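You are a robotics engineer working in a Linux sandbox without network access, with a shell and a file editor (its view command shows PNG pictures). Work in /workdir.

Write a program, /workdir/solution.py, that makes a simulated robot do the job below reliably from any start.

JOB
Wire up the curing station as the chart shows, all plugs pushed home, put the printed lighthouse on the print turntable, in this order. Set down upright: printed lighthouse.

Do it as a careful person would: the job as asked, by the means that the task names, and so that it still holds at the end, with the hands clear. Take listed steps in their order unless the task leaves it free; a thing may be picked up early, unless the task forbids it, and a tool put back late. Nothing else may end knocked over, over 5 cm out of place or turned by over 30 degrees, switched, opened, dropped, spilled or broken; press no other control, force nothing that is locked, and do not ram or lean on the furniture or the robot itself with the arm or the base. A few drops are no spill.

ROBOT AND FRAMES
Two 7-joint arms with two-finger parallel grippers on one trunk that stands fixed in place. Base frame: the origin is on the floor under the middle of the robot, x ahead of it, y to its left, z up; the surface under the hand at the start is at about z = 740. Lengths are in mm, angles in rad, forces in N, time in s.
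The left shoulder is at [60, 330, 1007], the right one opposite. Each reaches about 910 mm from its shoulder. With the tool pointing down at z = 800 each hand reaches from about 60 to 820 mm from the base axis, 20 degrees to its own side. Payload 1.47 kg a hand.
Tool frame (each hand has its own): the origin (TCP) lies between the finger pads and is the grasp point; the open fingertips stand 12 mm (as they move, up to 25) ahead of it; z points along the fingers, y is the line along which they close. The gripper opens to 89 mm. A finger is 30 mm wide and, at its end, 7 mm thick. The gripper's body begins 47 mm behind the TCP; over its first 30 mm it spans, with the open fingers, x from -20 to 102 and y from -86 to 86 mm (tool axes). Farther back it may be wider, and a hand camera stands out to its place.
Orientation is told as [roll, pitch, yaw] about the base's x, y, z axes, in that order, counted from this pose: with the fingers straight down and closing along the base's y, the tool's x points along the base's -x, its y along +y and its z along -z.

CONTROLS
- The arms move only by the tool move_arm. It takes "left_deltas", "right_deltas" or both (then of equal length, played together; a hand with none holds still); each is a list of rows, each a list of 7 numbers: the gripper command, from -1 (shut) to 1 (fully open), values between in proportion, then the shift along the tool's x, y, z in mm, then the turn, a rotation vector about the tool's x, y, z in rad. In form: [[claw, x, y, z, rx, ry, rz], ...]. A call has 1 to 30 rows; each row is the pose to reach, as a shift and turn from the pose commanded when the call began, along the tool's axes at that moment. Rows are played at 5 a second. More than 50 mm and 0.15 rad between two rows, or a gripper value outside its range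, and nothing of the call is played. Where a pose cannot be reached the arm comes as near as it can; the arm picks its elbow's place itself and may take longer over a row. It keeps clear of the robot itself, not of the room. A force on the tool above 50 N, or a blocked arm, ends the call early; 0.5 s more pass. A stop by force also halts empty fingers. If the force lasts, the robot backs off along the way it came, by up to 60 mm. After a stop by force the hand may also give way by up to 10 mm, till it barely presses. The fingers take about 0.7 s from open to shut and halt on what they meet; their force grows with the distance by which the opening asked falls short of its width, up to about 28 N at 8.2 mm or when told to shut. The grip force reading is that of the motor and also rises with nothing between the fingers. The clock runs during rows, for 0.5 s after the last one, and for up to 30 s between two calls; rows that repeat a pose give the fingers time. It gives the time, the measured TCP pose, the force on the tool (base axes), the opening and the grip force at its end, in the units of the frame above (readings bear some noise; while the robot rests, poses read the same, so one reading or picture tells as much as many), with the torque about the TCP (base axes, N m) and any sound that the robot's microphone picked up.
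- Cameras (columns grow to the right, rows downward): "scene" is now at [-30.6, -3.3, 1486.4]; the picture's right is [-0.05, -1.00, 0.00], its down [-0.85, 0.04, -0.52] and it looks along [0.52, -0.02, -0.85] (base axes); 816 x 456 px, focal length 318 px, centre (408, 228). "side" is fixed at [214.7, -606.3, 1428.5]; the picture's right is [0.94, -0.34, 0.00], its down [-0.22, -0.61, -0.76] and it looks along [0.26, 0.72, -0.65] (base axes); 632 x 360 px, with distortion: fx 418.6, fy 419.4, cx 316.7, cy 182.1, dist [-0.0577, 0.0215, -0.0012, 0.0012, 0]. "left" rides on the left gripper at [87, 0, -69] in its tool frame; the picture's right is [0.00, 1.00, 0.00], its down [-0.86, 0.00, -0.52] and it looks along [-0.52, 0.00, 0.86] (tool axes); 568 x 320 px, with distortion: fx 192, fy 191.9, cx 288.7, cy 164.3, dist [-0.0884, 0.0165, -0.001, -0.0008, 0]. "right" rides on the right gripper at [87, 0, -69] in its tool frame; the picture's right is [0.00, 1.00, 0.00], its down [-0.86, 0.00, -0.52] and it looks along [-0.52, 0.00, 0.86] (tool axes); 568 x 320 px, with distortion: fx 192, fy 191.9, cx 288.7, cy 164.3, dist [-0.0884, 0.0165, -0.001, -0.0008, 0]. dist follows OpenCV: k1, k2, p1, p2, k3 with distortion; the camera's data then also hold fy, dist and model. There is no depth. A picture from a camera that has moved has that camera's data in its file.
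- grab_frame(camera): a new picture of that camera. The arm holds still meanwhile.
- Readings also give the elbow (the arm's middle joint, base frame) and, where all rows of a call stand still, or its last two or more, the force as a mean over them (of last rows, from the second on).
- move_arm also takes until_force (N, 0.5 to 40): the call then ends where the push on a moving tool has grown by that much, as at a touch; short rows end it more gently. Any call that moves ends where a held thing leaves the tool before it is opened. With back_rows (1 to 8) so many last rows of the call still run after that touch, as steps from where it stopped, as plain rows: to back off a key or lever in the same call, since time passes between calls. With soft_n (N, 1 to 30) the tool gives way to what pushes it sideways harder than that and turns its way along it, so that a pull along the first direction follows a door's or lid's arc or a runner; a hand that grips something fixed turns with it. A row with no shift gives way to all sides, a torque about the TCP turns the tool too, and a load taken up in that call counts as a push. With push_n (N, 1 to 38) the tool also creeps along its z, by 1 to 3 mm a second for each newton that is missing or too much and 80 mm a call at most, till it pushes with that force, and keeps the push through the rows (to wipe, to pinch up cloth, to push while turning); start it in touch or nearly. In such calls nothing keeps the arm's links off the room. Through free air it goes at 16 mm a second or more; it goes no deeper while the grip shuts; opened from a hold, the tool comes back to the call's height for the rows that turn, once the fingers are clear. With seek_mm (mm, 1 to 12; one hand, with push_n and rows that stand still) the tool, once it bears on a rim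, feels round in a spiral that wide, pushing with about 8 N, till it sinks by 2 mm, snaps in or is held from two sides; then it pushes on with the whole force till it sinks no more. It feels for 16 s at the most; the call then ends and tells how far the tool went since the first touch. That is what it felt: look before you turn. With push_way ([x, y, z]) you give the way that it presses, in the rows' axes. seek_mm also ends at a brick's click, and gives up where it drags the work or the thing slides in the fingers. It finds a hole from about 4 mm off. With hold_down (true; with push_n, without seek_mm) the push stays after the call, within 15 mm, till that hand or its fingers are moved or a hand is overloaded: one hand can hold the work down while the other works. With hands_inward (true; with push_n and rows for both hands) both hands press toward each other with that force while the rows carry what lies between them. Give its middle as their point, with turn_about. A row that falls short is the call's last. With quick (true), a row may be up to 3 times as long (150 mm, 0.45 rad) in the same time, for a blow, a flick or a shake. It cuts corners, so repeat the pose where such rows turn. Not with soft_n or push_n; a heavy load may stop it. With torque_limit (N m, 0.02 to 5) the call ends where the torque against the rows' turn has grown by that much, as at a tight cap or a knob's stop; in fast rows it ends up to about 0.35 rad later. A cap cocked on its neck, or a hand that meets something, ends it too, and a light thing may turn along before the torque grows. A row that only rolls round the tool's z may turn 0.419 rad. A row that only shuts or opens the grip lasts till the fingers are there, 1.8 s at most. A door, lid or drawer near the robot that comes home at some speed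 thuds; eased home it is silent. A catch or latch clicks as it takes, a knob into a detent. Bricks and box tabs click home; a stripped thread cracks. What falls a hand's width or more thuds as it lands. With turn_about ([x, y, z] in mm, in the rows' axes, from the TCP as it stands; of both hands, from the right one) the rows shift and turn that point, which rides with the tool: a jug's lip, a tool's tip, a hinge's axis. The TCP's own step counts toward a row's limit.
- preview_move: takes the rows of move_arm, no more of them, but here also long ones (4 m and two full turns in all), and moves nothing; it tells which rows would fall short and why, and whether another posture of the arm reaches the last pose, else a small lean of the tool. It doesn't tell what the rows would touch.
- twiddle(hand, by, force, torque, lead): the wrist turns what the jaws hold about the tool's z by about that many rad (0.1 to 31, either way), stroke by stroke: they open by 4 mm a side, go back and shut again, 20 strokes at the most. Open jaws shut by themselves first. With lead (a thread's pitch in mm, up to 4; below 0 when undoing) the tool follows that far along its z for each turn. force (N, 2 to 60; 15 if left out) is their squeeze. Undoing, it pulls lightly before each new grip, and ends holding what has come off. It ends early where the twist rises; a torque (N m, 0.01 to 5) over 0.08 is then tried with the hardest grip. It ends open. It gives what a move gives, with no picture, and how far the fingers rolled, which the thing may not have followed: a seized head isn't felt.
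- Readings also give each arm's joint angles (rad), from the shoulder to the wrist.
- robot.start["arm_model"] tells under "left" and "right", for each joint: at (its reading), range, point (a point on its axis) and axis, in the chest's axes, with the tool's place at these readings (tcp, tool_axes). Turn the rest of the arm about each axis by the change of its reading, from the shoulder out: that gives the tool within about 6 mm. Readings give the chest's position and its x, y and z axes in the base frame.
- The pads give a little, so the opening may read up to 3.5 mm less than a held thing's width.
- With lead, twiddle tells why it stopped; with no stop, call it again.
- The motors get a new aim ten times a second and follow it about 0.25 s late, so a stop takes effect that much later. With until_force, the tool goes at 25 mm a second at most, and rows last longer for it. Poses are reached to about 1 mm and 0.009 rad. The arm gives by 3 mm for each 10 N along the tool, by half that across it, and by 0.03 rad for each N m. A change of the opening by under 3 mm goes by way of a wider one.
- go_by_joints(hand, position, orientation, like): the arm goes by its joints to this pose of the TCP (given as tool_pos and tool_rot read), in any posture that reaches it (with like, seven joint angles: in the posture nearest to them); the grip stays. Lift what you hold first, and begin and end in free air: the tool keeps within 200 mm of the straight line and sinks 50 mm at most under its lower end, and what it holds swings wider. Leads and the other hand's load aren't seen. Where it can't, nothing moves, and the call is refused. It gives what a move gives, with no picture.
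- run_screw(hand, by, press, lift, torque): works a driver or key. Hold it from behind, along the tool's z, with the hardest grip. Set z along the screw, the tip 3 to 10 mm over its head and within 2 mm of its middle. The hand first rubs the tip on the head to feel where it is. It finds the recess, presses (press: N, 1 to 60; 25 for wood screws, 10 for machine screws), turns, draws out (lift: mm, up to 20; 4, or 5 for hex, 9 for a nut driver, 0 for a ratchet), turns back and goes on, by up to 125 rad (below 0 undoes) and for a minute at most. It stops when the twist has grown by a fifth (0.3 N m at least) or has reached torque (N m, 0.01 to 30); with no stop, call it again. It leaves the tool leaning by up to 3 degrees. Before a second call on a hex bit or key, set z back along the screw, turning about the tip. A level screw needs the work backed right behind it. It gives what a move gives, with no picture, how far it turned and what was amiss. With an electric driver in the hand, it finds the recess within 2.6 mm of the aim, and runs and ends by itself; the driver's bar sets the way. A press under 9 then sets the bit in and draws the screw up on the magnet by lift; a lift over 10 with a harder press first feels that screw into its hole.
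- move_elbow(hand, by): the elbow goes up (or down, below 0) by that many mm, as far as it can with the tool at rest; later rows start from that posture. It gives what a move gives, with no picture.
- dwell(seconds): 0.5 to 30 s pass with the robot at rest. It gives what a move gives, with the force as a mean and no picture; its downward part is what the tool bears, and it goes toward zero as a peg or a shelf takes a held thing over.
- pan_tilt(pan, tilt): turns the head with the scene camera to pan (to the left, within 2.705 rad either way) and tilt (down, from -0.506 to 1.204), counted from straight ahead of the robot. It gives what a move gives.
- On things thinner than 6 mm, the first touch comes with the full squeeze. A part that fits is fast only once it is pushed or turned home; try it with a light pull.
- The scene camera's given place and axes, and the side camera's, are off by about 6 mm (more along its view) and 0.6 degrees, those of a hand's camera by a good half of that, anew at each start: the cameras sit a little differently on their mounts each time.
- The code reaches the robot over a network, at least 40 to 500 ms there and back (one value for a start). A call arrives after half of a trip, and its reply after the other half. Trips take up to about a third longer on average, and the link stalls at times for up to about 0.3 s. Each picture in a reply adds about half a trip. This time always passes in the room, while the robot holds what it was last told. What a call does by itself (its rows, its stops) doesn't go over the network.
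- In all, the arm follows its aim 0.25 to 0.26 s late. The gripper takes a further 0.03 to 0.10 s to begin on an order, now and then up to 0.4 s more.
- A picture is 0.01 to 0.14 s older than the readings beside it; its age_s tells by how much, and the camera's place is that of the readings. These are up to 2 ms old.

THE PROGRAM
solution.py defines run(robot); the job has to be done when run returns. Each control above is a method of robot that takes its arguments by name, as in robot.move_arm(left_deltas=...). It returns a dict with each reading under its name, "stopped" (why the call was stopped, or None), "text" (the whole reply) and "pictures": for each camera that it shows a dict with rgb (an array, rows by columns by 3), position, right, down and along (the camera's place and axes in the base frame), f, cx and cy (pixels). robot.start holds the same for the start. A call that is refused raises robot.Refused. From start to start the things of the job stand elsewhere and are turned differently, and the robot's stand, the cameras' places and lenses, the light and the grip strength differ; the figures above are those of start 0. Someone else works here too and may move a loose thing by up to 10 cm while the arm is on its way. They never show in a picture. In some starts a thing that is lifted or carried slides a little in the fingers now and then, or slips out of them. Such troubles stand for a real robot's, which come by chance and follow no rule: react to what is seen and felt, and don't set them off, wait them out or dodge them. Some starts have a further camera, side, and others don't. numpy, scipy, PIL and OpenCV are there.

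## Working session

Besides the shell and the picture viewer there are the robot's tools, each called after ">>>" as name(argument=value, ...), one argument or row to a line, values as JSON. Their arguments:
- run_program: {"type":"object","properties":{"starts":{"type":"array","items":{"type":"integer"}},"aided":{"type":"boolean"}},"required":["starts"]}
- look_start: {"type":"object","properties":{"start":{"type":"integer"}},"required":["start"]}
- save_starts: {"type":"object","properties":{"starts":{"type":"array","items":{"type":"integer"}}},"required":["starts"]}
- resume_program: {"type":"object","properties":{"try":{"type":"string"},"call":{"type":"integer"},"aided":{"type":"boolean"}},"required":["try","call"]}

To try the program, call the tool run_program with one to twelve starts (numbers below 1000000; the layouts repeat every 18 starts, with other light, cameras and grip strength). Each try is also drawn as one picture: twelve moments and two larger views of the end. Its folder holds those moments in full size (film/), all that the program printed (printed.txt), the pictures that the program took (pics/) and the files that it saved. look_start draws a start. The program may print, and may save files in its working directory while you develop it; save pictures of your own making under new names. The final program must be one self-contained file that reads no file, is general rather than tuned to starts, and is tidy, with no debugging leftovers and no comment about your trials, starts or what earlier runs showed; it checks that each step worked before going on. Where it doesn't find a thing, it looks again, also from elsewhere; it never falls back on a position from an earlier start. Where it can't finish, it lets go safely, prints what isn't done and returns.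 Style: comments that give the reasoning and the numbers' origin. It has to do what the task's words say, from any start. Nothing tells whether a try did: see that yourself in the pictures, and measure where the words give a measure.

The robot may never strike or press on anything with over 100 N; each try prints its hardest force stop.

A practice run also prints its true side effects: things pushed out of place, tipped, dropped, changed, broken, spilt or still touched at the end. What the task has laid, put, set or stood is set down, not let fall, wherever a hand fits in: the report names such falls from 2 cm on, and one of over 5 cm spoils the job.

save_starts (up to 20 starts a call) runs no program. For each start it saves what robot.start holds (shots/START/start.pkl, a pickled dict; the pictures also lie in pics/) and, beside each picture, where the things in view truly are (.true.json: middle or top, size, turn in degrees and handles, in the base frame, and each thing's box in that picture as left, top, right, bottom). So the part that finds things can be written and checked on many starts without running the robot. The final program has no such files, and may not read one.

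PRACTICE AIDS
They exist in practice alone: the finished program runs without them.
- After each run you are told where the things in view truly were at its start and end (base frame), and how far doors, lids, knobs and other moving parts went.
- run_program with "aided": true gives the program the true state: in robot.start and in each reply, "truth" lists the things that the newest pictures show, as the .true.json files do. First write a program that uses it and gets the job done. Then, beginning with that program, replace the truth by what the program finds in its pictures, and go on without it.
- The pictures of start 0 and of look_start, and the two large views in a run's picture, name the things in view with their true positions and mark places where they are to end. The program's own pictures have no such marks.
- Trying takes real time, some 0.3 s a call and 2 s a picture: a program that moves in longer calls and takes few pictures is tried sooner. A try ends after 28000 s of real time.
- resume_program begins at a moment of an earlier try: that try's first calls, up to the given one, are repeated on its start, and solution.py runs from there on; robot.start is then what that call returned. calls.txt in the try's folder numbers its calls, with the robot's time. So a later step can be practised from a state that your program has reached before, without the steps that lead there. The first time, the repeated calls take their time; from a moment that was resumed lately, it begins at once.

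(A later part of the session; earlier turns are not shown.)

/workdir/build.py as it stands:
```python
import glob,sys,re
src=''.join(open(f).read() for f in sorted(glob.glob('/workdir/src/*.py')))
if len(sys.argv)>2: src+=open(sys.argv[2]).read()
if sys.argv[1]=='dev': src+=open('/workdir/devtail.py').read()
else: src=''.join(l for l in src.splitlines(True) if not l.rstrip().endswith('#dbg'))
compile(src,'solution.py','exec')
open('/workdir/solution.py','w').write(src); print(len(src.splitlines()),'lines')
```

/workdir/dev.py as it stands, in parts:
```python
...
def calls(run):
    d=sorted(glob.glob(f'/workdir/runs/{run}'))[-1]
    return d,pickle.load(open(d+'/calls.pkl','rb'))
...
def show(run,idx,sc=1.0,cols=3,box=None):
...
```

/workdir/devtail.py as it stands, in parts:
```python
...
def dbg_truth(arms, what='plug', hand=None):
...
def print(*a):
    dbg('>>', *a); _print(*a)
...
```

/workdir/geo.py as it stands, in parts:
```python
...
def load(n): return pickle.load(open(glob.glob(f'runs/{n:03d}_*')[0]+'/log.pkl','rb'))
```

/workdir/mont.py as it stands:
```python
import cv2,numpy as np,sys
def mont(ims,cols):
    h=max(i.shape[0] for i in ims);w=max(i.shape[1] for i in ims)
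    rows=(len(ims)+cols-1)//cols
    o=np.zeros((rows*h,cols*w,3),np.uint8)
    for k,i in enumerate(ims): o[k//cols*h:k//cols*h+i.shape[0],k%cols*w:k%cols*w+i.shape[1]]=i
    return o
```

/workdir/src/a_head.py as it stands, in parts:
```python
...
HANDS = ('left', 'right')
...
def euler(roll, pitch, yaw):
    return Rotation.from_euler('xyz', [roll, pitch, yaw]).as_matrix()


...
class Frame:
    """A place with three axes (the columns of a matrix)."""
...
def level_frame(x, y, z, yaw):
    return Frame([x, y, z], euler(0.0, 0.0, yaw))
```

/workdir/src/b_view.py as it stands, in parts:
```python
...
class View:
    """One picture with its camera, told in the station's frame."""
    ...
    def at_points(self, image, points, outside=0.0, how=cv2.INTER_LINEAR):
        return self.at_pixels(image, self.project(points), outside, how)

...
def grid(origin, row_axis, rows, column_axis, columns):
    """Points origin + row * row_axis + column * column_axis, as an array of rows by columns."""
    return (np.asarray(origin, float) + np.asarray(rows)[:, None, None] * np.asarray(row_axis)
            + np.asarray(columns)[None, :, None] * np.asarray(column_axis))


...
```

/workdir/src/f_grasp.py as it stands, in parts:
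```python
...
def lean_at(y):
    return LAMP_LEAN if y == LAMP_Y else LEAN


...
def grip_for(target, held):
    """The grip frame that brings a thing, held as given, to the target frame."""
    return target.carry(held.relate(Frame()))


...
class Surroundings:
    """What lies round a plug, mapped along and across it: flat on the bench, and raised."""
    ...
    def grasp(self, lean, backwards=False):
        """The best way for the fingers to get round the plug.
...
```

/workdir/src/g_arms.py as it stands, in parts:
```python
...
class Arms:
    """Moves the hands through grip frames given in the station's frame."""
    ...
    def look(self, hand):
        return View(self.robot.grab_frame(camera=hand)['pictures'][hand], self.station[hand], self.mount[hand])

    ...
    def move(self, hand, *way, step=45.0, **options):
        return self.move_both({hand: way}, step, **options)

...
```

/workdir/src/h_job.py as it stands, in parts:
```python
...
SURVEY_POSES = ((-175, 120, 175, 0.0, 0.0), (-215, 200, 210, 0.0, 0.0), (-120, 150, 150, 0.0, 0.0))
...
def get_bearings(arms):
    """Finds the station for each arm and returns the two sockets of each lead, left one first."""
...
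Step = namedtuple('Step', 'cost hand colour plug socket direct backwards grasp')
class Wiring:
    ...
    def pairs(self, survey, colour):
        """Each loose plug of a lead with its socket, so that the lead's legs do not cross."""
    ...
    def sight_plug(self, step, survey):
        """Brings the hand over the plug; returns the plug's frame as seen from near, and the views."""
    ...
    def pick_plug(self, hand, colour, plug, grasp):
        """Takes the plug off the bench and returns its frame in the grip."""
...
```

>>> run_program(
  starts=[0,1,3,5,6,7,8,10,11,12,13,17],
  aided=true,
)

```text
start 0: the program ran to its end; ended at 40 s after 30 calls; force stops 0; side effects: none; picture: runs/011_start0/film.png
truly, at the start (base frame, mm): red lead middle [275.0, -8.0, 742.0]; red plug middle [391.0, 28.0, 747.0], turned -89.0 degrees; red plug middle [392.0, -38.0, 747.0], turned -89.0 degrees; green lead middle [388.0, -211.0, 743.0]; green plug middle [490.0, -147.0, 747.0], turned -74.0 degrees; green plug middle [509.0, -210.0, 747.0], turned -74.0 degrees; blue lead middle [364.0, 202.0, 743.0]; blue plug middle [465.0, 269.0, 747.0], turned -72.0 degrees; blue plug middle [485.0, 206.0, 747.0], turned -72.0 degrees; yellow lead middle [415.0, -64.0, 745.0]; yellow plug middle [529.0, -29.0, 747.0], turned -89.0 degrees; yellow plug middle [531.0, -95.0, 747.0], turned -89.0 degrees; printed lighthouse middle [326.0, 312.0, 770.0], turned -150.0 degrees; print turntable top [625.0, -155.0, 816.0], turned -90.0 degrees; enamel pot middle [328.0, 480.0, 761.0], turned -90.0 degrees; long mould wall middle [461.0, -445.0, 773.0], turned -90.0 degrees
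truly, at the end (base frame, mm): red lead middle [275.0, -8.0, 742.0]; red plug middle [391.0, 28.0, 747.0], turned -89.0 degrees; red plug middle [392.0, -38.0, 747.0], turned -89.0 degrees; green lead middle [388.0, -211.0, 743.0]; green plug middle [490.0, -147.0, 747.0], turned -74.0 degrees; green plug middle [509.0, -210.0, 747.0], turned -74.0 degrees; blue lead middle [364.0, 202.0, 743.0]; blue plug middle [465.0, 269.0, 747.0], turned -72.0 degrees; blue plug middle [485.0, 206.0, 747.0], turned -72.0 degrees; yellow lead middle [415.0, -64.0, 745.0]; yellow plug middle [529.0, -29.0, 747.0], turned -89.0 degrees; yellow plug middle [531.0, -95.0, 747.0], turned -89.0 degrees; printed lighthouse middle [326.0, 312.0, 770.0], turned -150.0 degrees; print turntable top [625.0, -155.0, 816.0], turned -90.0 degrees; short mould wall middle [415.0, -445.0, 773.0], turned -90.0 degrees; short mould wall middle [369.0, -445.0, 773.0], turned -90.0 degrees
cpu 3 s, calls 31

start 1: the program ran to its end; ended at 40 s after 30 calls; force stops 0; side effects: none; picture: runs/011_start1/film.png
truly, at the start (base frame, mm): red lead middle [423.0, 17.0, 744.0]; red plug middle [514.0, 78.0, 747.0], turned -57.0 degrees; red plug middle [549.0, 23.0, 747.0], turned -57.0 degrees; green lead middle [379.0, -183.0, 743.0]; green plug middle [500.0, -179.0, 747.0], turned -104.0 degrees; green plug middle [484.0, -243.0, 747.0], turned -104.0 degrees; blue lead middle [287.0, 150.0, 743.0]; blue plug middle [397.0, 198.0, 747.0], turned -82.0 degrees; blue plug middle [406.0, 133.0, 747.0], turned -82.0 degrees; yellow lead middle [364.0, -1.0, 743.0]; yellow plug middle [483.0, -20.0, 747.0], turned -115.0 degrees; yellow plug middle [455.0, -80.0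, 747.0], turned -115.0 degrees; printed lighthouse middle [501.0, 272.0, 770.0], turned -73.0 degrees; print turntable top [626.0, -205.0, 816.0], turned -90.0 degrees; short mould wall middle [415.0, -495.0, 773.0], turned -90.0 degrees; long mould wall middle [461.0, -495.0, 773.0], turned -90.0 degrees
truly, at the end (base frame, mm): red lead middle [423.0, 17.0, 744.0]; red plug middle [514.0, 78.0, 747.0], turned -57.0 degrees; red plug middle [549.0, 23.0, 747.0], turned -57.0 degrees; green lead middle [379.0, -183.0, 743.0]; green plug middle [500.0, -179.0, 747.0], turned -104.0 degrees; green plug middle [484.0, -243.0, 747.0], turned -104.0 degrees; blue lead middle [287.0, 150.0, 743.0]; blue plug middle [397.0, 198.0, 747.0], turned -82.0 degrees; blue plug middle [406.0, 133.0, 747.0], turned -82.0 degrees; yellow lead middle [364.0, -1.0, 743.0]; yellow plug middle [483.0, -20.0, 747.0], turned -115.0 degrees; yellow plug middle [455.0, -80.0, 747.0], turned -115.0 degrees; printed lighthouse middle [501.0, 272.0, 770.0], turned -73.0 degrees; print turntable top [626.0, -205.0, 816.0], turned -90.0 degrees; short mould wall middle [415.0, -495.0, 773.0], turned -90.0 degrees; short mould wall middle [369.0, -495.0, 773.0], turned -90.0 degrees
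cpu 4 s, calls 31

start 3: the program ran to its end; ended at 42 s after 30 calls; force stops 0; side effects: none; picture: runs/011_start3/film.png
truly, at the start (base frame, mm): red lead middle [245.0, -39.0, 743.0]; red plug middle [366.0, -46.0, 747.0], turned -109.0 degrees; red plug middle [344.0, -108.0, 747.0], turned -109.0 degrees; green lead middle [288.0, -253.0, 743.0]; green plug middle [397.0, -203.0, 747.0], turned -81.0 degrees; green plug middle [407.0, -268.0, 747.0], turned -81.0 degrees; blue lead middle [345.0, 127.0, 743.0]; blue plug middle [449.0, 190.0, 747.0], turned -74.0 degrees; blue plug middle [466.0, 127.0, 747.0], turned -74.0 degrees; yellow lead middle [347.0, -96.0, 743.0]; yellow plug middle [460.0, -55.0, 747.0], turned -86.0 degrees; yellow plug middle [465.0, -121.0, 747.0], turned -86.0 degrees; printed lighthouse middle [368.0, 257.0, 770.0], turned 126.0 degrees; print turntable top [576.0, -205.0, 816.0], turned -90.0 degrees; long mould wall middle [411.0, -495.0, 773.0], turned -90.0 degrees; long mould wall middle [457.0, -495.0, 773.0], turned -90.0 degrees
truly, at the end (base frame, mm): red lead middle [245.0, -39.0, 743.0]; red plug middle [366.0, -46.0, 747.0], turned -109.0 degrees; red plug middle [345.0, -108.0, 747.0], turned -109.0 degrees; green lead middle [288.0, -253.0, 743.0]; green plug middle [397.0, -203.0, 747.0], turned -81.0 degrees; green plug middle [407.0, -268.0, 747.0], turned -81.0 degrees; blue lead middle [345.0, 127.0, 743.0]; blue plug middle [449.0, 190.0, 747.0], turned -74.0 degrees; blue plug middle [466.0, 127.0, 747.0], turned -74.0 degrees; yellow lead middle [347.0, -96.0, 743.0]; yellow plug middle [460.0, -55.0, 747.0], turned -86.0 degrees; yellow plug middle [465.0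, -121.0, 747.0], turned -86.0 degrees; printed lighthouse middle [368.0, 257.0, 770.0], turned 126.0 degrees; print turntable top [576.0, -205.0, 816.0], turned -90.0 degrees; short mould wall middle [365.0, -495.0, 773.0], turned -90.0 degrees; short mould wall middle [319.0, -495.0, 773.0], turned -90.0 degrees
cpu 3 s, calls 31

start 5: the program ran to its end; ended at 47 s after 30 calls; force stops 0; side effects: none; picture: runs/011_start5/film.png
truly, at the start (base frame, mm): red lead middle [329.0, 71.0, 744.0]; red plug middle [448.0, 81.0, 747.0], turned -100.0 degrees; red plug middle [438.0, 16.0, 747.0], turned -102.0 degrees; green lead middle [325.0, -259.0, 743.0]; green plug middle [426.0, -193.0, 747.0], turned -73.0 degrees; green plug middle [445.0, -256.0, 747.0], turned -73.0 degrees; blue lead middle [418.0, 84.0, 743.0]; blue plug middle [539.0, 91.0, 747.0], turned -103.0 degrees; blue plug middle [523.0, 26.0, 747.0], turned -103.0 degrees; yellow lead middle [344.0, -65.0, 743.0]; yellow plug middle [464.0, -69.0, 747.0], turned -108.0 degrees; yellow plug middle [444.0, -132.0, 747.0], turned -108.0 degrees; printed lighthouse middle [521.0, 274.0, 770.0], turned 170.0 degrees; print turntable top [626.0, -205.0, 816.0], turned -90.0 degrees; enamel pot middle [328.0, 430.0, 761.0], turned -90.0 degrees; red tape gun middle [512.0, 449.0, 769.0], turned 10.0 degrees
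truly, at the end (base frame, mm): red lead middle [329.0, 71.0, 744.0]; red plug middle [448.0, 81.0, 747.0], turned -100.0 degrees; red plug middle [438.0, 16.0, 747.0], turned -102.0 degrees; green lead middle [325.0, -259.0, 743.0]; green plug middle [426.0, -193.0, 747.0], turned -73.0 degrees; green plug middle [445.0, -256.0, 747.0], turned -73.0 degrees; blue lead middle [418.0, 84.0, 743.0]; blue plug middle [539.0, 91.0, 747.0], turned -103.0 degrees; blue plug middle [523.0, 26.0, 747.0], turned -103.0 degrees; yellow lead middle [344.0, -65.0, 743.0]; yellow plug middle [464.0, -69.0, 747.0], turned -108.0 degrees; yellow plug middle [444.0, -132.0, 747.0], turned -108.0 degrees; printed lighthouse middle [521.0, 274.0, 770.0], turned 170.0 degrees; print turntable top [626.0, -205.0, 816.0], turned -90.0 degrees; short mould wall middle [415.0, -495.0, 773.0], turned -90.0 degrees; short mould wall middle [369.0, -495.0, 773.0], turned -90.0 degrees
cpu 5 s, calls 31

start 6: the program ran to its end; ended at 37 s after 30 calls; force stops 0; side effects: none; picture: runs/011_start6/film.png
truly, at the start (base frame, mm): red lead middle [464.0, 31.0, 748.0]; red plug middle [584.0, 8.0, 747.0], turned -120.0 degrees; red plug middle [550.0, -49.0, 747.0], turned -120.0 degrees; green lead middle [381.0, -331.0, 743.0]; green plug middle [488.0, -274.0, 747.0], turned -78.0 degrees; green plug middle [502.0, -339.0, 747.0], turned -78.0 degrees; blue lead middle [365.0, 49.0, 743.0]; blue plug middle [483.0, 76.0, 747.0], turned -93.0 degrees; blue plug middle [479.0, 10.0, 747.0], turned -93.0 degrees; yellow lead middle [411.0, -106.0, 743.0]; yellow plug middle [531.0, -97.0, 747.0], turned -101.0 degrees; yellow plug middle [518.0, -161.0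, 747.0], turned -101.0 degrees; printed lighthouse middle [462.0, 244.0, 770.0], turned -30.0 degrees; print turntable top [676.0, -255.0, 816.0], turned -90.0 degrees
truly, at the end (base frame, mm): red lead middle [464.0, 31.0, 748.0]; red plug middle [584.0, 8.0, 747.0], turned -120.0 degrees; red plug middle [550.0, -49.0, 747.0], turned -120.0 degrees; green lead middle [381.0, -331.0, 743.0]; green plug middle [488.0, -274.0, 747.0], turned -78.0 degrees; green plug middle [502.0, -339.0, 747.0], turned -78.0 degrees; blue lead middle [365.0, 49.0, 743.0]; blue plug middle [483.0, 76.0, 747.0], turned -93.0 degrees; blue plug middle [479.0, 10.0, 747.0], turned -93.0 degrees; yellow lead middle [411.0, -106.0, 743.0]; yellow plug middle [531.0, -97.0, 747.0], turned -101.0 degrees; yellow plug middle [518.0, -161.0, 747.0], turned -101.0 degrees; printed lighthouse middle [462.0, 244.0, 770.0], turned -30.0 degrees; print turntable top [676.0, -255.0, 816.0], turned -90.0 degrees; short mould wall middle [465.0, -545.0, 773.0], turned -90.0 degrees; short mould wall middle [419.0, -545.0, 773.0], turned -90.0 degrees
cpu 4 s, calls 31

start 7: the program ran to its end; ended at 45 s after 30 calls; force stops 0; side effects: none; picture: runs/011_start7/film.png
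truly, at the start (base frame, mm): red lead middle [362.0, 139.0, 744.0]; red plug middle [473.0, 92.0, 747.0], turned -129.0 degrees; red plug middle [431.0, 40.0, 747.0], turned -129.0 degrees; green lead middle [286.0, -257.0, 743.0]; green plug middle [391.0, -198.0, 747.0], turned -76.0 degrees; green plug middle [407.0, -262.0, 747.0], turned -76.0 degrees; blue lead middle [353.0, 124.0, 745.0]; blue plug middle [434.0, 211.0, 747.0], turned -59.0 degrees; blue plug middle [470.0, 158.0, 748.0], turned -58.0 degrees; yellow lead middle [346.0, -32.0, 743.0]; yellow plug middle [460.0, -72.0, 747.0], turned -126.0 degrees; yellow plug middle [421.0, -126.0, 747.0], turned -126.0 degrees; printed lighthouse middle [415.0, 328.0, 770.0], turned 93.0 degrees; print turntable top [576.0, -205.0, 816.0], turned -90.0 degrees; red tape gun middle [462.0, 449.0, 769.0], turned 10.0 degrees; enamel pot middle [278.0, 430.0, 761.0], turned -90.0 degrees
truly, at the end (base frame, mm): red lead middle [362.0, 139.0, 744.0]; red plug middle [473.0, 92.0, 747.0], turned -129.0 degrees; red plug middle [431.0, 40.0, 747.0], turned -129.0 degrees; green lead middle [286.0, -257.0, 743.0]; green plug middle [391.0, -198.0, 747.0], turned -76.0 degrees; green plug middle [407.0, -262.0, 747.0], turned -76.0 degrees; blue lead middle [353.0, 124.0, 745.0]; blue plug middle [434.0, 211.0, 747.0], turned -59.0 degrees; blue plug middle [470.0, 158.0, 748.0], turned -58.0 degrees; yellow lead middle [346.0, -32.0, 743.0]; yellow plug middle [460.0, -72.0, 747.0], turned -126.0 degrees; yellow plug middle [421.0, -126.0, 747.0], turned -126.0 degrees; printed lighthouse middle [415.0, 328.0, 770.0], turned 93.0 degrees; print turntable top [576.0, -205.0, 816.0], turned -90.0 degrees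; short mould wall middle [365.0, -495.0, 773.0], turned -90.0 degrees; short mould wall middle [319.0, -495.0, 773.0], turned -90.0 degrees
cpu 5 s, calls 31

start 8: the program ran to its end; ended at 43 s after 30 calls; force stops 0; side effects: none; picture: runs/011_start8/film.png
truly, at the start (base frame, mm): red lead middle [322.0, 57.0, 743.0]; red plug middle [437.0, 20.0, 747.0], turned -123.0 degrees; red plug middle [401.0, -35.0, 747.0], turned -123.0 degrees; green lead middle [326.0, -337.0, 743.0]; green plug middle [413.0, -254.0, 747.0], turned -62.0 degrees; green plug middle [444.0, -312.0, 747.0], turned -62.0 degrees; blue lead middle [274.0, 123.0, 744.0]; blue plug middle [389.0, 162.0, 747.0], turned -88.0 degrees; blue plug middle [392.0, 96.0, 747.0], turned -87.0 degrees; yellow lead middle [309.0, -131.0, 743.0]; yellow plug middle [429.0, -119.0, 747.0], turned -100.0 degrees; yellow plug middle [418.0, -184.0, 747.0], turned -100.0 degrees; printed lighthouse middle [298.0, 253.0, 770.0], turned 28.0 degrees; print turntable top [576.0, -255.0, 816.0], turned -90.0 degrees; long mould wall middle [411.0, -545.0, 773.0], turned -90.0 degrees; short mould wall middle [365.0, -545.0, 773.0], turned -90.0 degrees
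truly, at the end (base frame, mm): red lead middle [322.0, 57.0, 743.0]; red plug middle [437.0, 20.0, 747.0], turned -123.0 degrees; red plug middle [401.0, -35.0, 747.0], turned -123.0 degrees; green lead middle [326.0, -337.0, 743.0]; green plug middle [413.0, -254.0, 747.0], turned -62.0 degrees; green plug middle [444.0, -312.0, 747.0], turned -62.0 degrees; blue lead middle [274.0, 123.0, 744.0]; blue plug middle [389.0, 162.0, 747.0], turned -88.0 degrees; blue plug middle [392.0, 96.0, 747.0], turned -87.0 degrees; yellow lead middle [309.0, -131.0, 743.0]; yellow plug middle [429.0, -119.0, 747.0], turned -100.0 degrees; yellow plug middle [418.0, -184.0, 747.0], turned -100.0 degrees; printed lighthouse middle [298.0, 253.0, 770.0], turned 28.0 degrees; print turntable top [576.0, -255.0, 816.0], turned -90.0 degrees; short mould wall middle [365.0, -545.0, 773.0], turned -90.0 degrees; short mould wall middle [319.0, -545.0, 773.0], turned -90.0 degrees
cpu 5 s, calls 31

start 10: the program ran to its end; ended at 43 s after 30 calls; force stops 0; side effects: none; picture: runs/011_start10/film.png
truly, at the start (base frame, mm): red lead middle [427.0, 189.0, 743.0]; red plug middle [540.0, 148.0, 747.0], turned -125.0 degrees; red plug middle [502.0, 94.0, 747.0], turned -125.0 degrees; green lead middle [432.0, -220.0, 743.0]; green plug middle [538.0, -162.0, 747.0], turned -77.0 degrees; green plug middle [553.0, -227.0, 747.0], turned -77.0 degrees; blue lead middle [370.0, 226.0, 744.0]; blue plug middle [451.0, 316.0, 747.0], turned -58.0 degrees; blue plug middle [486.0, 259.0, 747.0], turned -57.0 degrees; yellow lead middle [488.0, 8.0, 743.0]; yellow plug middle [604.0, -23.0, 747.0], turned -121.0 degrees; yellow plug middle [571.0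, -80.0, 747.0], turned -121.0 degrees; printed lighthouse middle [499.0, 387.0, 770.0], turned -158.0 degrees; print turntable top [676.0, -105.0, 816.0], turned -90.0 degrees; short mould wall middle [419.0, -395.0, 773.0], turned -90.0 degrees; short mould wall middle [465.0, -395.0, 773.0], turned -90.0 degrees
truly, at the end (base frame, mm): red lead middle [427.0, 189.0, 743.0]; red plug middle [540.0, 148.0, 747.0], turned -125.0 degrees; red plug middle [502.0, 94.0, 747.0], turned -125.0 degrees; green lead middle [432.0, -220.0, 743.0]; green plug middle [538.0, -162.0, 747.0], turned -77.0 degrees; green plug middle [553.0, -227.0, 747.0], turned -77.0 degrees; blue lead middle [370.0, 226.0, 744.0]; blue plug middle [451.0, 316.0, 747.0], turned -58.0 degrees; blue plug middle [486.0, 259.0, 747.0], turned -57.0 degrees; yellow lead middle [488.0, 8.0, 743.0]; yellow plug middle [604.0, -23.0, 747.0], turned -121.0 degrees; yellow plug middle [571.0, -80.0, 747.0], turned -121.0 degrees; printed lighthouse middle [499.0, 387.0, 770.0], turned -158.0 degrees; print turntable top [676.0, -105.0, 816.0], turned -90.0 degrees; short mould wall middle [465.0, -395.0, 773.0], turned -90.0 degrees; short mould wall middle [419.0, -395.0, 773.0], turned -90.0 degrees
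cpu 6 s, calls 31

start 11: the program ran to its end; ended at 40 s after 30 calls; force stops 0; side effects: none; picture: runs/011_start11/film.png
truly, at the start (base frame, mm): red lead middle [312.0, -28.0, 744.0]; red plug middle [429.0, 30.0, 747.0], turned -79.0 degrees; red plug middle [420.0, -38.0, 747.0], turned -69.0 degrees; green lead middle [264.0, -92.0, 745.0]; green plug middle [382.0, -119.0, 747.0], turned -119.0 degrees; green plug middle [349.0, -178.0, 747.0], turned -122.0 degrees; blue lead middle [353.0, 197.0, 743.0]; blue plug middle [457.0, 259.0, 747.0], turned -75.0 degrees; blue plug middle [473.0, 195.0, 747.0], turned -75.0 degrees; yellow lead middle [340.0, -92.0, 754.0]; yellow plug middle [451.0, -84.0, 749.0], turned -102.0 degrees; yellow plug middle [457.0, -134.0, 750.0], turned -106.0 degrees; printed lighthouse middle [390.0, 290.0, 770.0], turned -68.0 degrees; print turntable top [576.0, -205.0, 816.0], turned -90.0 degrees; long mould wall middle [411.0, -495.0, 773.0], turned -90.0 degrees; long mould wall middle [457.0, -495.0, 773.0], turned -90.0 degrees
truly, at the end (base frame, mm): red lead middle [312.0, -28.0, 744.0]; red plug middle [429.0, 30.0, 747.0], turned -79.0 degrees; red plug middle [420.0, -38.0, 747.0], turned -69.0 degrees; green lead middle [264.0, -92.0, 745.0]; green plug middle [382.0, -119.0, 747.0], turned -119.0 degrees; green plug middle [349.0, -178.0, 747.0], turned -122.0 degrees; blue lead middle [353.0, 197.0, 743.0]; blue plug middle [457.0, 259.0, 747.0], turned -75.0 degrees; blue plug middle [473.0, 195.0, 747.0], turned -75.0 degrees; yellow lead middle [340.0, -92.0, 754.0]; yellow plug middle [451.0, -84.0, 749.0], turned -102.0 degrees; yellow plug middle [457.0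, -134.0, 750.0], turned -106.0 degrees; printed lighthouse middle [390.0, 290.0, 770.0], turned -68.0 degrees; print turntable top [576.0, -205.0, 816.0], turned -90.0 degrees; short mould wall middle [365.0, -495.0, 773.0], turned -90.0 degrees; short mould wall middle [319.0, -495.0, 773.0], turned -90.0 degrees
cpu 3 s, calls 31

start 12: the program ran to its end; ended at 37 s after 30 calls; force stops 0; side effects: none; picture: runs/011_start12/film.png
truly, at the start (base frame, mm): red lead middle [416.0, 139.0, 744.0]; red plug middle [522.0, 195.0, 747.0], turned -75.0 degrees; red plug middle [537.0, 132.0, 747.0], turned -79.0 degrees; green lead middle [471.0, -97.0, 743.0]; green plug middle [591.0, -107.0, 747.0], turned -111.0 degrees; green plug middle [568.0, -169.0, 747.0], turned -111.0 degrees; blue lead middle [304.0, 246.0, 741.0]; blue plug middle [424.0, 261.0, 747.0], turned -99.0 degrees; blue plug middle [413.0, 196.0, 747.0], turned -99.0 degrees; yellow lead middle [432.0, 67.0, 744.0]; yellow plug middle [552.0, 75.0, 747.0], turned -100.0 degrees; yellow plug middle [539.0, 10.0, 747.0], turned -102.0 degrees; printed lighthouse middle [480.0, 423.0, 770.0], turned 152.0 degrees; print turntable top [675.0, -55.0, 816.0], turned -90.0 degrees; enamel pot middle [378.0, 580.0, 761.0], turned -90.0 degrees; red tape gun middle [562.0, 599.0, 769.0], turned 10.0 degrees
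truly, at the end (base frame, mm): red lead middle [416.0, 139.0, 744.0]; red plug middle [522.0, 195.0, 747.0], turned -75.0 degrees; red plug middle [537.0, 132.0, 747.0], turned -79.0 degrees; green lead middle [471.0, -97.0, 743.0]; green plug middle [591.0, -107.0, 747.0], turned -111.0 degrees; green plug middle [568.0, -169.0, 747.0], turned -111.0 degrees; blue lead middle [304.0, 246.0, 741.0]; blue plug middle [424.0, 261.0, 747.0], turned -99.0 degrees; blue plug middle [413.0, 196.0, 747.0], turned -99.0 degrees; yellow lead middle [432.0, 67.0, 744.0]; yellow plug middle [552.0, 75.0, 747.0], turned -100.0 degrees; yellow plug middle [539.0, 10.0, 747.0], turned -102.0 degrees; printed lighthouse middle [480.0, 423.0, 770.0], turned 152.0 degrees; print turntable top [675.0, -55.0, 816.0], turned -90.0 degrees; short mould wall middle [465.0, -345.0, 773.0], turned -90.0 degrees; short mould wall middle [419.0, -345.0, 773.0], turned -90.0 degrees
cpu 3 s, calls 31

start 13: the program ran to its end; ended at 40 s after 30 calls; force stops 0; side effects: none; picture: runs/011_start13/film.png
truly, at the start (base frame, mm): red lead middle [352.0, -30.0, 743.0]; red plug middle [444.0, 48.0, 747.0], turned -65.0 degrees; red plug middle [471.0, -11.0, 747.0], turned -65.0 degrees; green lead middle [344.0, -249.0, 744.0]; green plug middle [464.0, -264.0, 747.0], turned -113.0 degrees; green plug middle [438.0, -325.0, 747.0], turned -113.0 degrees; blue lead middle [343.0, 157.0, 743.0]; blue plug middle [460.0, 185.0, 747.0], turned -92.0 degrees; blue plug middle [457.0, 119.0, 747.0], turned -92.0 degrees; yellow lead middle [393.0, -211.0, 743.0]; yellow plug middle [496.0, -147.0, 747.0], turned -76.0 degrees; yellow plug middle [513.0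, -211.0, 747.0], turned -76.0 degrees; printed lighthouse middle [349.0, 69.0, 770.0], turned -111.0 degrees; print turntable top [576.0, -255.0, 816.0], turned -90.0 degrees; wiring chart middle [762.0, -37.0, 873.0], turned -91.0 degrees; red tape gun middle [462.0, 399.0, 769.0], turned 10.0 degrees
truly, at the end (base frame, mm): red lead middle [352.0, -30.0, 743.0]; red plug middle [444.0, 48.0, 747.0], turned -65.0 degrees; red plug middle [471.0, -11.0, 747.0], turned -65.0 degrees; green lead middle [344.0, -249.0, 744.0]; green plug middle [464.0, -264.0, 747.0], turned -113.0 degrees; green plug middle [438.0, -325.0, 747.0], turned -113.0 degrees; blue lead middle [343.0, 157.0, 743.0]; blue plug middle [460.0, 185.0, 747.0], turned -92.0 degrees; blue plug middle [457.0, 119.0, 747.0], turned -92.0 degrees; yellow lead middle [393.0, -211.0, 743.0]; yellow plug middle [496.0, -147.0, 747.0], turned -76.0 degrees; yellow plug middle [513.0, -211.0, 747.0], turned -76.0 degrees; printed lighthouse middle [349.0, 69.0, 770.0], turned -111.0 degrees; print turntable top [576.0, -255.0, 816.0], turned -90.0 degrees; short mould wall middle [365.0, -545.0, 773.0], turned -90.0 degrees; short mould wall middle [319.0, -545.0, 773.0], turned -90.0 degrees
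cpu 5 s, calls 31

start 17: the program ran to its end; ended at 45 s after 30 calls; force stops 0; side effects: none; picture: runs/011_start17/film.png
truly, at the start (base frame, mm): red lead middle [352.0, -14.0, 744.0]; red plug middle [442.0, 66.0, 747.0], turned -66.0 degrees; red plug middle [472.0, 6.0, 747.0], turned -65.0 degrees; green lead middle [321.0, -231.0, 743.0]; green plug middle [441.0, -229.0, 747.0], turned -105.0 degrees; green plug middle [424.0, -293.0, 747.0], turned -105.0 degrees; blue lead middle [331.0, 218.0, 743.0]; blue plug middle [456.0, 239.0, 747.0], turned -117.0 degrees; blue plug middle [426.0, 180.0, 747.0], turned -117.0 degrees; yellow lead middle [353.0, -67.0, 744.0]; yellow plug middle [474.0, -58.0, 747.0], turned -102.0 degrees; yellow plug middle [460.0, -121.0, 747.0], turned -97.0 degrees; printed lighthouse middle [275.0, 253.0, 770.0], turned 103.0 degrees; print turntable top [576.0, -205.0, 816.0], turned -90.0 degrees; long mould wall middle [411.0, -495.0, 773.0], turned -90.0 degrees; short mould wall middle [365.0, -495.0, 773.0], turned -90.0 degrees
truly, at the end (base frame, mm): red lead middle [352.0, -14.0, 744.0]; red plug middle [442.0, 66.0, 747.0], turned -66.0 degrees; red plug middle [472.0, 6.0, 747.0], turned -65.0 degrees; green lead middle [321.0, -231.0, 743.0]; green plug middle [441.0, -229.0, 747.0], turned -105.0 degrees; green plug middle [424.0, -293.0, 747.0], turned -105.0 degrees; blue lead middle [331.0, 218.0, 743.0]; blue plug middle [456.0, 239.0, 747.0], turned -117.0 degrees; blue plug middle [426.0, 180.0, 747.0], turned -117.0 degrees; yellow lead middle [353.0, -67.0, 744.0]; yellow plug middle [474.0, -58.0, 747.0], turned -102.0 degrees; yellow plug middle [460.0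, -121.0, 747.0], turned -97.0 degrees; printed lighthouse middle [275.0, 253.0, 770.0], turned 103.0 degrees; print turntable top [576.0, -205.0, 816.0], turned -90.0 degrees; short mould wall middle [365.0, -495.0, 773.0], turned -90.0 degrees; short mould wall middle [319.0, -495.0, 773.0], turned -90.0 degrees
cpu 3 s, calls 31
```

```bash
cd /workdir; cat >> dev.py <<'E'
def lviews(n):
    D=pickle.load(open(f'/workdir/runs/011_start{n}/views.pkl','rb'))
    st={h:Frame(*D['station'][h]) for h in HANDS}
    return [View(p,st[h],D['mount'][h]) for h,p,t in D['shots']],D,st
def topview(v,x0,x1,y0,y1,k,z=3.):
    P=grid([0,0,z],[1,0,0],np.arange(x1,x0,-k),[0,1,0],np.arange(y1,y0,-k))
    return np.clip(v.at_points(v.balanced,P,how=cv2.INTER_CUBIC)[:,:,::-1]*190,0,255).astype(np.uint8).copy()
E
python3 - <<'E'
from dev import *
ims=[]
for n,vi,yc in ((0,3,-50),(1,4,50),(3,3,-40),(5,4,110),(6,2,120),(7,2,150),(8,2,190),(10,2,170),(11,3,-30),(12,3,-10),(13,5,-150),(17,4,0)):
    V,D,st=lviews(n)
    im=topview(V[vi],-330,-40,yc-100,yc+100,0.52); cv2.putText(im,str(n),(5,25),0,.9,(255,0,255),2); ims.append(im)
cv2.imwrite('v/s.png',mont(ims[:],4))
E
```

```text
(no output)
```

View /workdir/v/s.png

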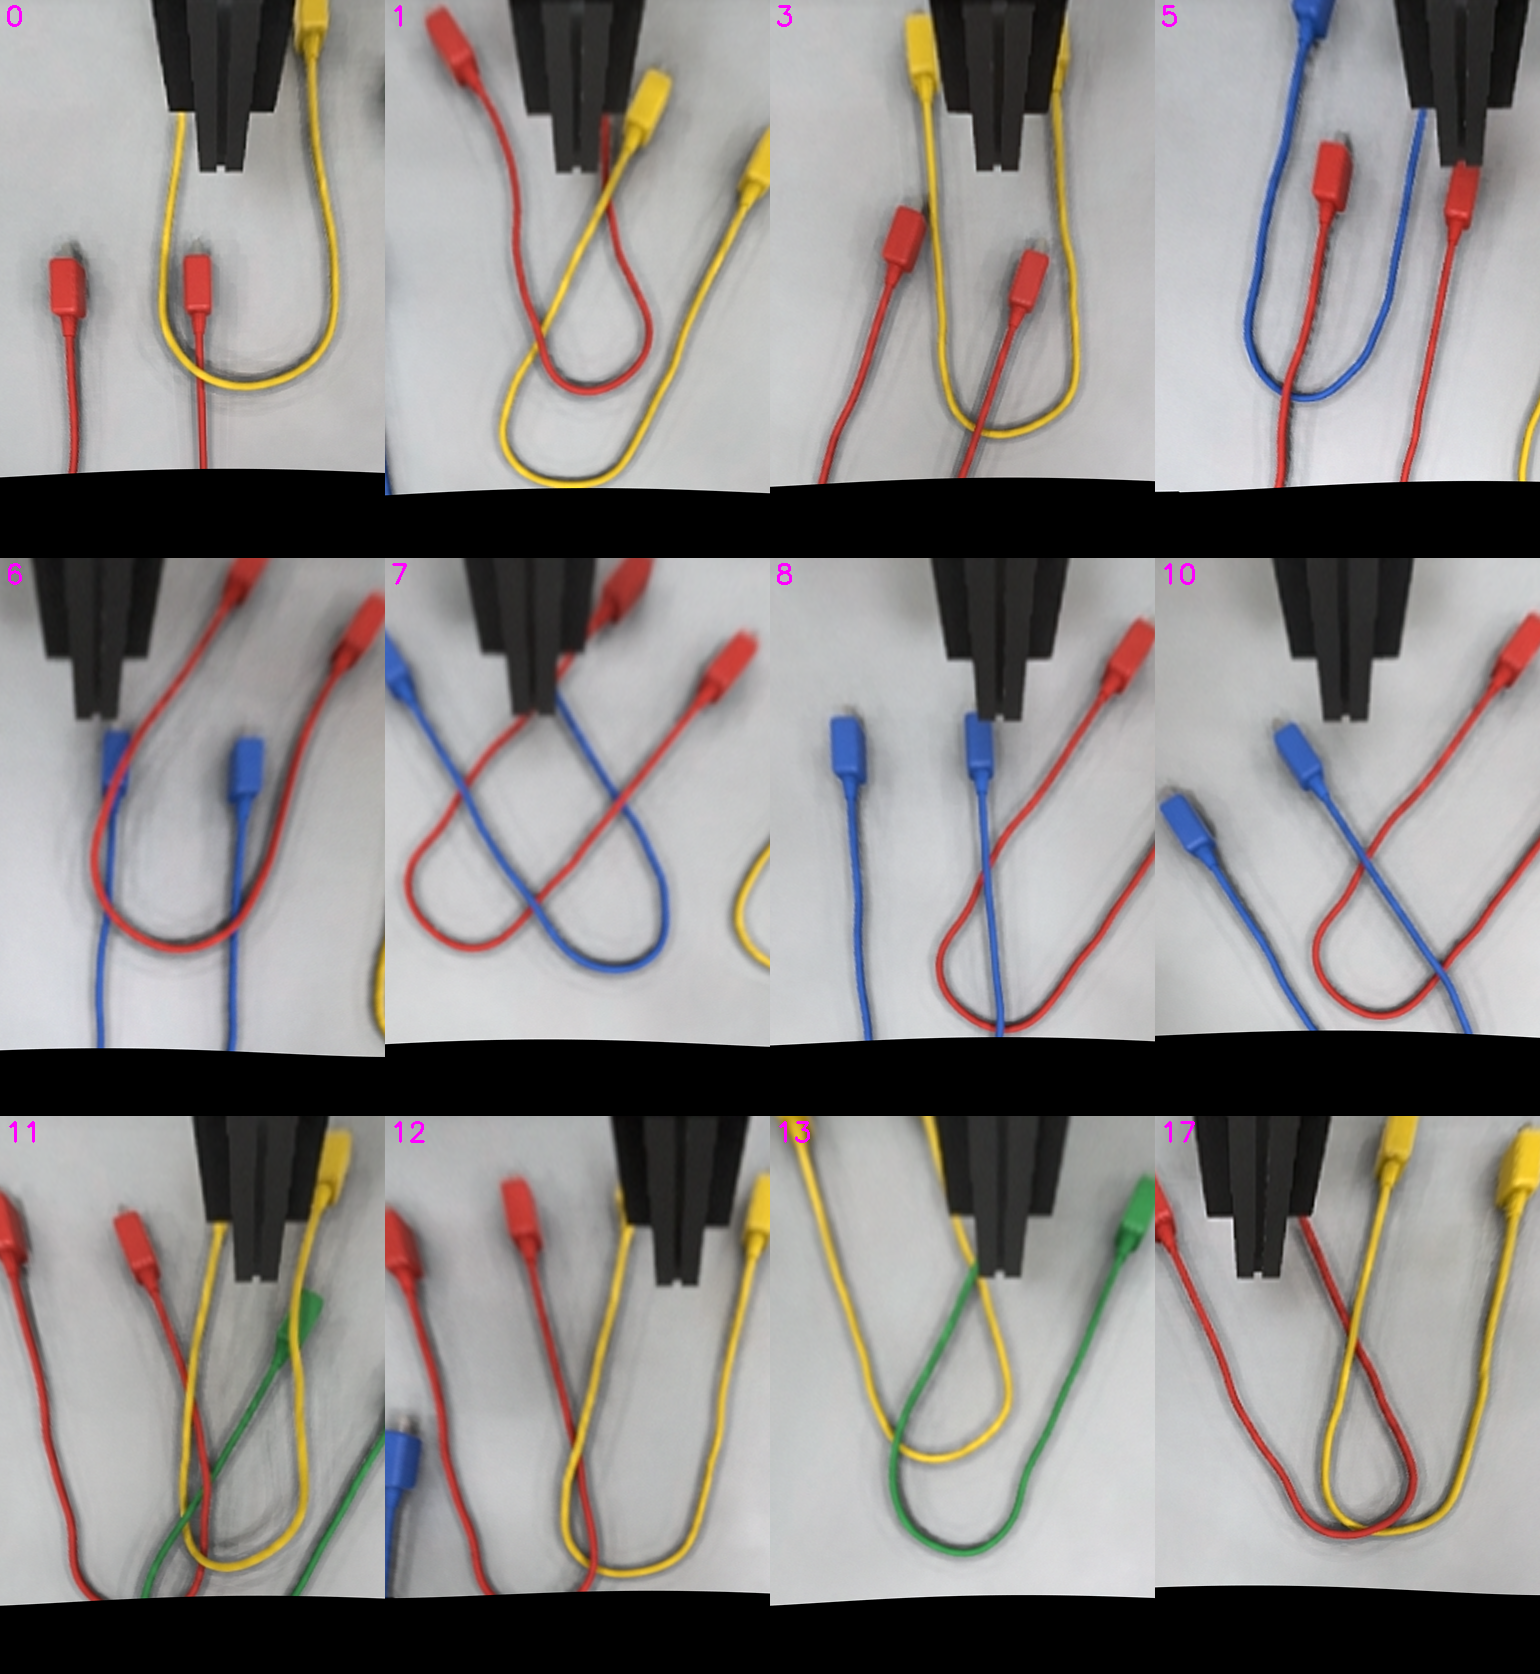

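```bash
cd /workdir; cat > e1.py <<'E'

def run(robot):
    arms = Arms(robot)
    w = Wiring(arms, get_bearings(arms))
    survey = w.survey(SURVEY_POSES[0])
    def pics():
        arms.look('right'); dbg_truth(arms, 'blue')
    def take(hand, colour, plug, y, survey):
        step = Step(0, hand, colour, plug, y, True, False, Surroundings(survey.views, plug).grasp(lean_at(y)))
        plug, views = w.sight_plug(step, survey)
        return w.pick_plug(hand, colour, plug, Surroundings(views, plug).grasp(lean_at(y)))
    (pl, yl), (pr, yr) = w.pairs(survey, 'blue')
    held = take('left', 'blue', pr, yr, survey)
    try: arms.move('right', Frame([-250, -150, 150], euler(0, -0.55, 1.0)))
    except Trouble as t: print(t)
    pics()
    x, y = pr.place[:2]
    def go(dx, yy, z, yaw=0.):
        arms.move('left', grip_for(level_frame(x + dx, yy, z, yaw), held), step=15.); pics()
    go(-20, y, 120, pr.yaw); go(-50, y, 170, pr.yaw); go(-80, y, 220, pr.yaw); go(-80, y - 100, 220); go(-40, y - 110, 130); go(0, y - 110, 50)
    go(-80, y - 60, 220); go(-100, y, 300); go(-100, y, 360); go(-100, y, 440); go(-40, y - 60, 200); go(0, y - 60, 50)
E
python3 build.py dev e1.py
```

```text
1369 lines
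```

>>> run_program(
  starts=[0],
  aided=true,
)

```text
start 0: the program ran to its end; ended at 90 s after 59 calls; force stops 0; side effects: cure blue lead b is still touched; picture: runs/012_start0/film.png
truly, at the start (base frame, mm): red lead middle [275.0, -8.0, 742.0]; red plug middle [391.0, 28.0, 747.0], turned -89.0 degrees; red plug middle [392.0, -38.0, 747.0], turned -89.0 degrees; green lead middle [388.0, -211.0, 743.0]; green plug middle [490.0, -147.0, 747.0], turned -74.0 degrees; green plug middle [509.0, -210.0, 747.0], turned -74.0 degrees; blue lead middle [364.0, 202.0, 743.0]; blue plug middle [465.0, 269.0, 747.0], turned -72.0 degrees; blue plug middle [485.0, 206.0, 747.0], turned -72.0 degrees; yellow lead middle [415.0, -64.0, 745.0]; yellow plug middle [529.0, -29.0, 747.0], turned -89.0 degrees; yellow plug middle [531.0, -95.0, 747.0], turned -89.0 degrees; printed lighthouse middle [326.0, 312.0, 770.0], turned -150.0 degrees; print turntable top [625.0, -155.0, 816.0], turned -90.0 degrees; enamel pot middle [328.0, 480.0, 761.0], turned -90.0 degrees; long mould wall middle [461.0, -445.0, 773.0], turned -90.0 degrees
truly, at the end (base frame, mm): red lead middle [275.0, -8.0, 742.0]; red plug middle [391.0, 28.0, 747.0], turned -89.0 degrees; red plug middle [392.0, -38.0, 747.0], turned -89.0 degrees; green lead middle [388.0, -211.0, 743.0]; green plug middle [490.0, -147.0, 747.0], turned -74.0 degrees; green plug middle [509.0, -210.0, 747.0], turned -74.0 degrees; blue lead middle [381.0, 95.0, 770.0]; blue plug middle [289.0, 188.0, 747.0], turned -113.0 degrees; blue plug middle [483.0, 146.0, 790.0], turned -90.0 degrees; yellow lead middle [415.0, -64.0, 745.0]; yellow plug middle [529.0, -29.0,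 747.0], turned -89.0 degrees; yellow plug middle [531.0, -95.0, 747.0], turned -89.0 degrees; printed lighthouse middle [326.0, 312.0, 770.0], turned -150.0 degrees; print turntable top [625.0, -155.0, 816.0], turned -90.0 degrees; slotted block middle [438.0, -445.0, 749.0], turned -90.0 degrees; wiring chart middle [811.0, 0.0, 873.0], turned -91.0 degrees
cpu 8 s, calls 60
```

```bash
cd /workdir; grep -A1 "PIC right" runs/012_start0/dbg.txt | grep TRUE | cut -c1-120; python3 -c "
from dev import *
d,C=calls('012_start0'); idx=[i for i,c in enumerate(C) if i and c[2].get('pictures')][-13:]; print(idx)
show('012_start0',idx,1.5,4,(130,0,400,220))"
```

```text
      TRUE b(-118.2 254.6 7.1 y18 r0) b(-99.2 191.6 65.1 y18 r0)
      TRUE b(-119.2 255.6 8.1 y18 r0) b(-118.2 194.6 119.1 y17 r0)
      TRUE b(-123.2 267.6 7.1 y29 r0) b(-148.2 193.7 170.1 y17 r0)
      TRUE b(-123.2 267.6 7.1 y109 r0) b(-179.2 191.7 221.1 y17 r0)
      TRUE b(-126.2 259.6 7.1 y132 r1) b(-177.3 92.7 219.1 y-0 r0)
      TRUE b(-126.2 259.6 7.1 y76 r0) b(-138.3 82.6 130.1 y-0 r0)
      TRUE b(-123.2 250.6 7.1 y37 r0) b(-99.3 84.6 49.1 y-0 r0)
      TRUE b(-132.2 262.6 7.1 y127 r1) b(-178.3 130.7 222.1 y-0 r0)
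      TRUE b(-135.2 264.6 13.1 y110 r30) b(-197.2 191.7 301.1 y-0 r0)
      TRUE b(-174.2 250.7 18.1 y152 r48) b(-200.2 192.7 358.1 y-0 r0)
      TRUE b(-315.2 175.8 65.1 y179 r83) b(-199.2 193.7 442.1 y-0 r0)
      TRUE b(-294.2 173.8 7.1 y134 r0) b(-137.3 133.6 198.1 y-0 r0)
      TRUE b(-294.2 173.8 7.1 y-23 r0) b(-100.3 131.6 50.1 y-0 r0)
[35, 37, 39, 41, 43, 45, 47, 49, 51, 53, 55, 57, 59]
```

View /workdir/v/s.png

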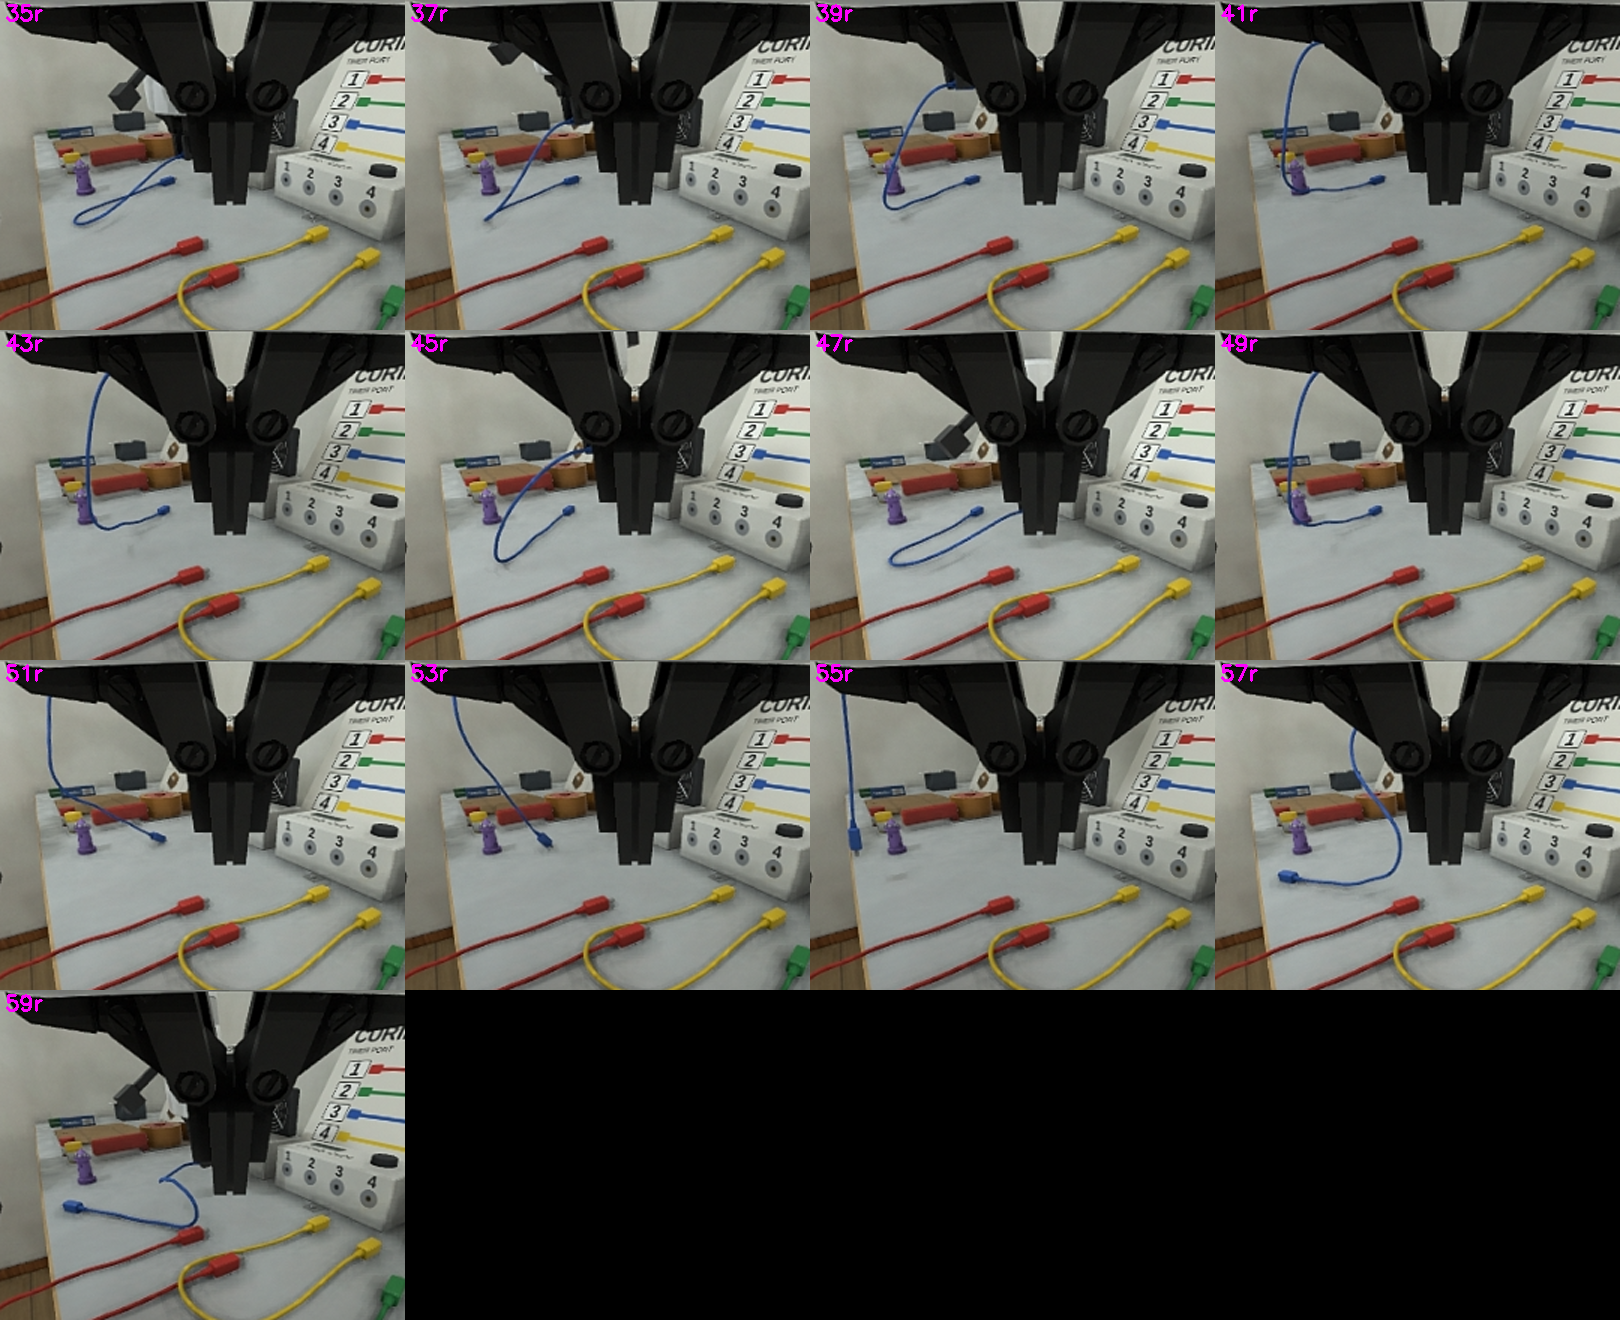

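```bash
cd /workdir; cp -r src old/src_012; python3 - <<'E'
from dev import *
ims=[]
for n in (11,12,17):
    V,D,st=lviews(n)
    for v in V[:2]:
        im=topview(v,-350,0,-330,330,0.85); ims.append(im)
cv2.imwrite('v/s.png',mont(ims[:],2))
E
```

```text
(no output)
```

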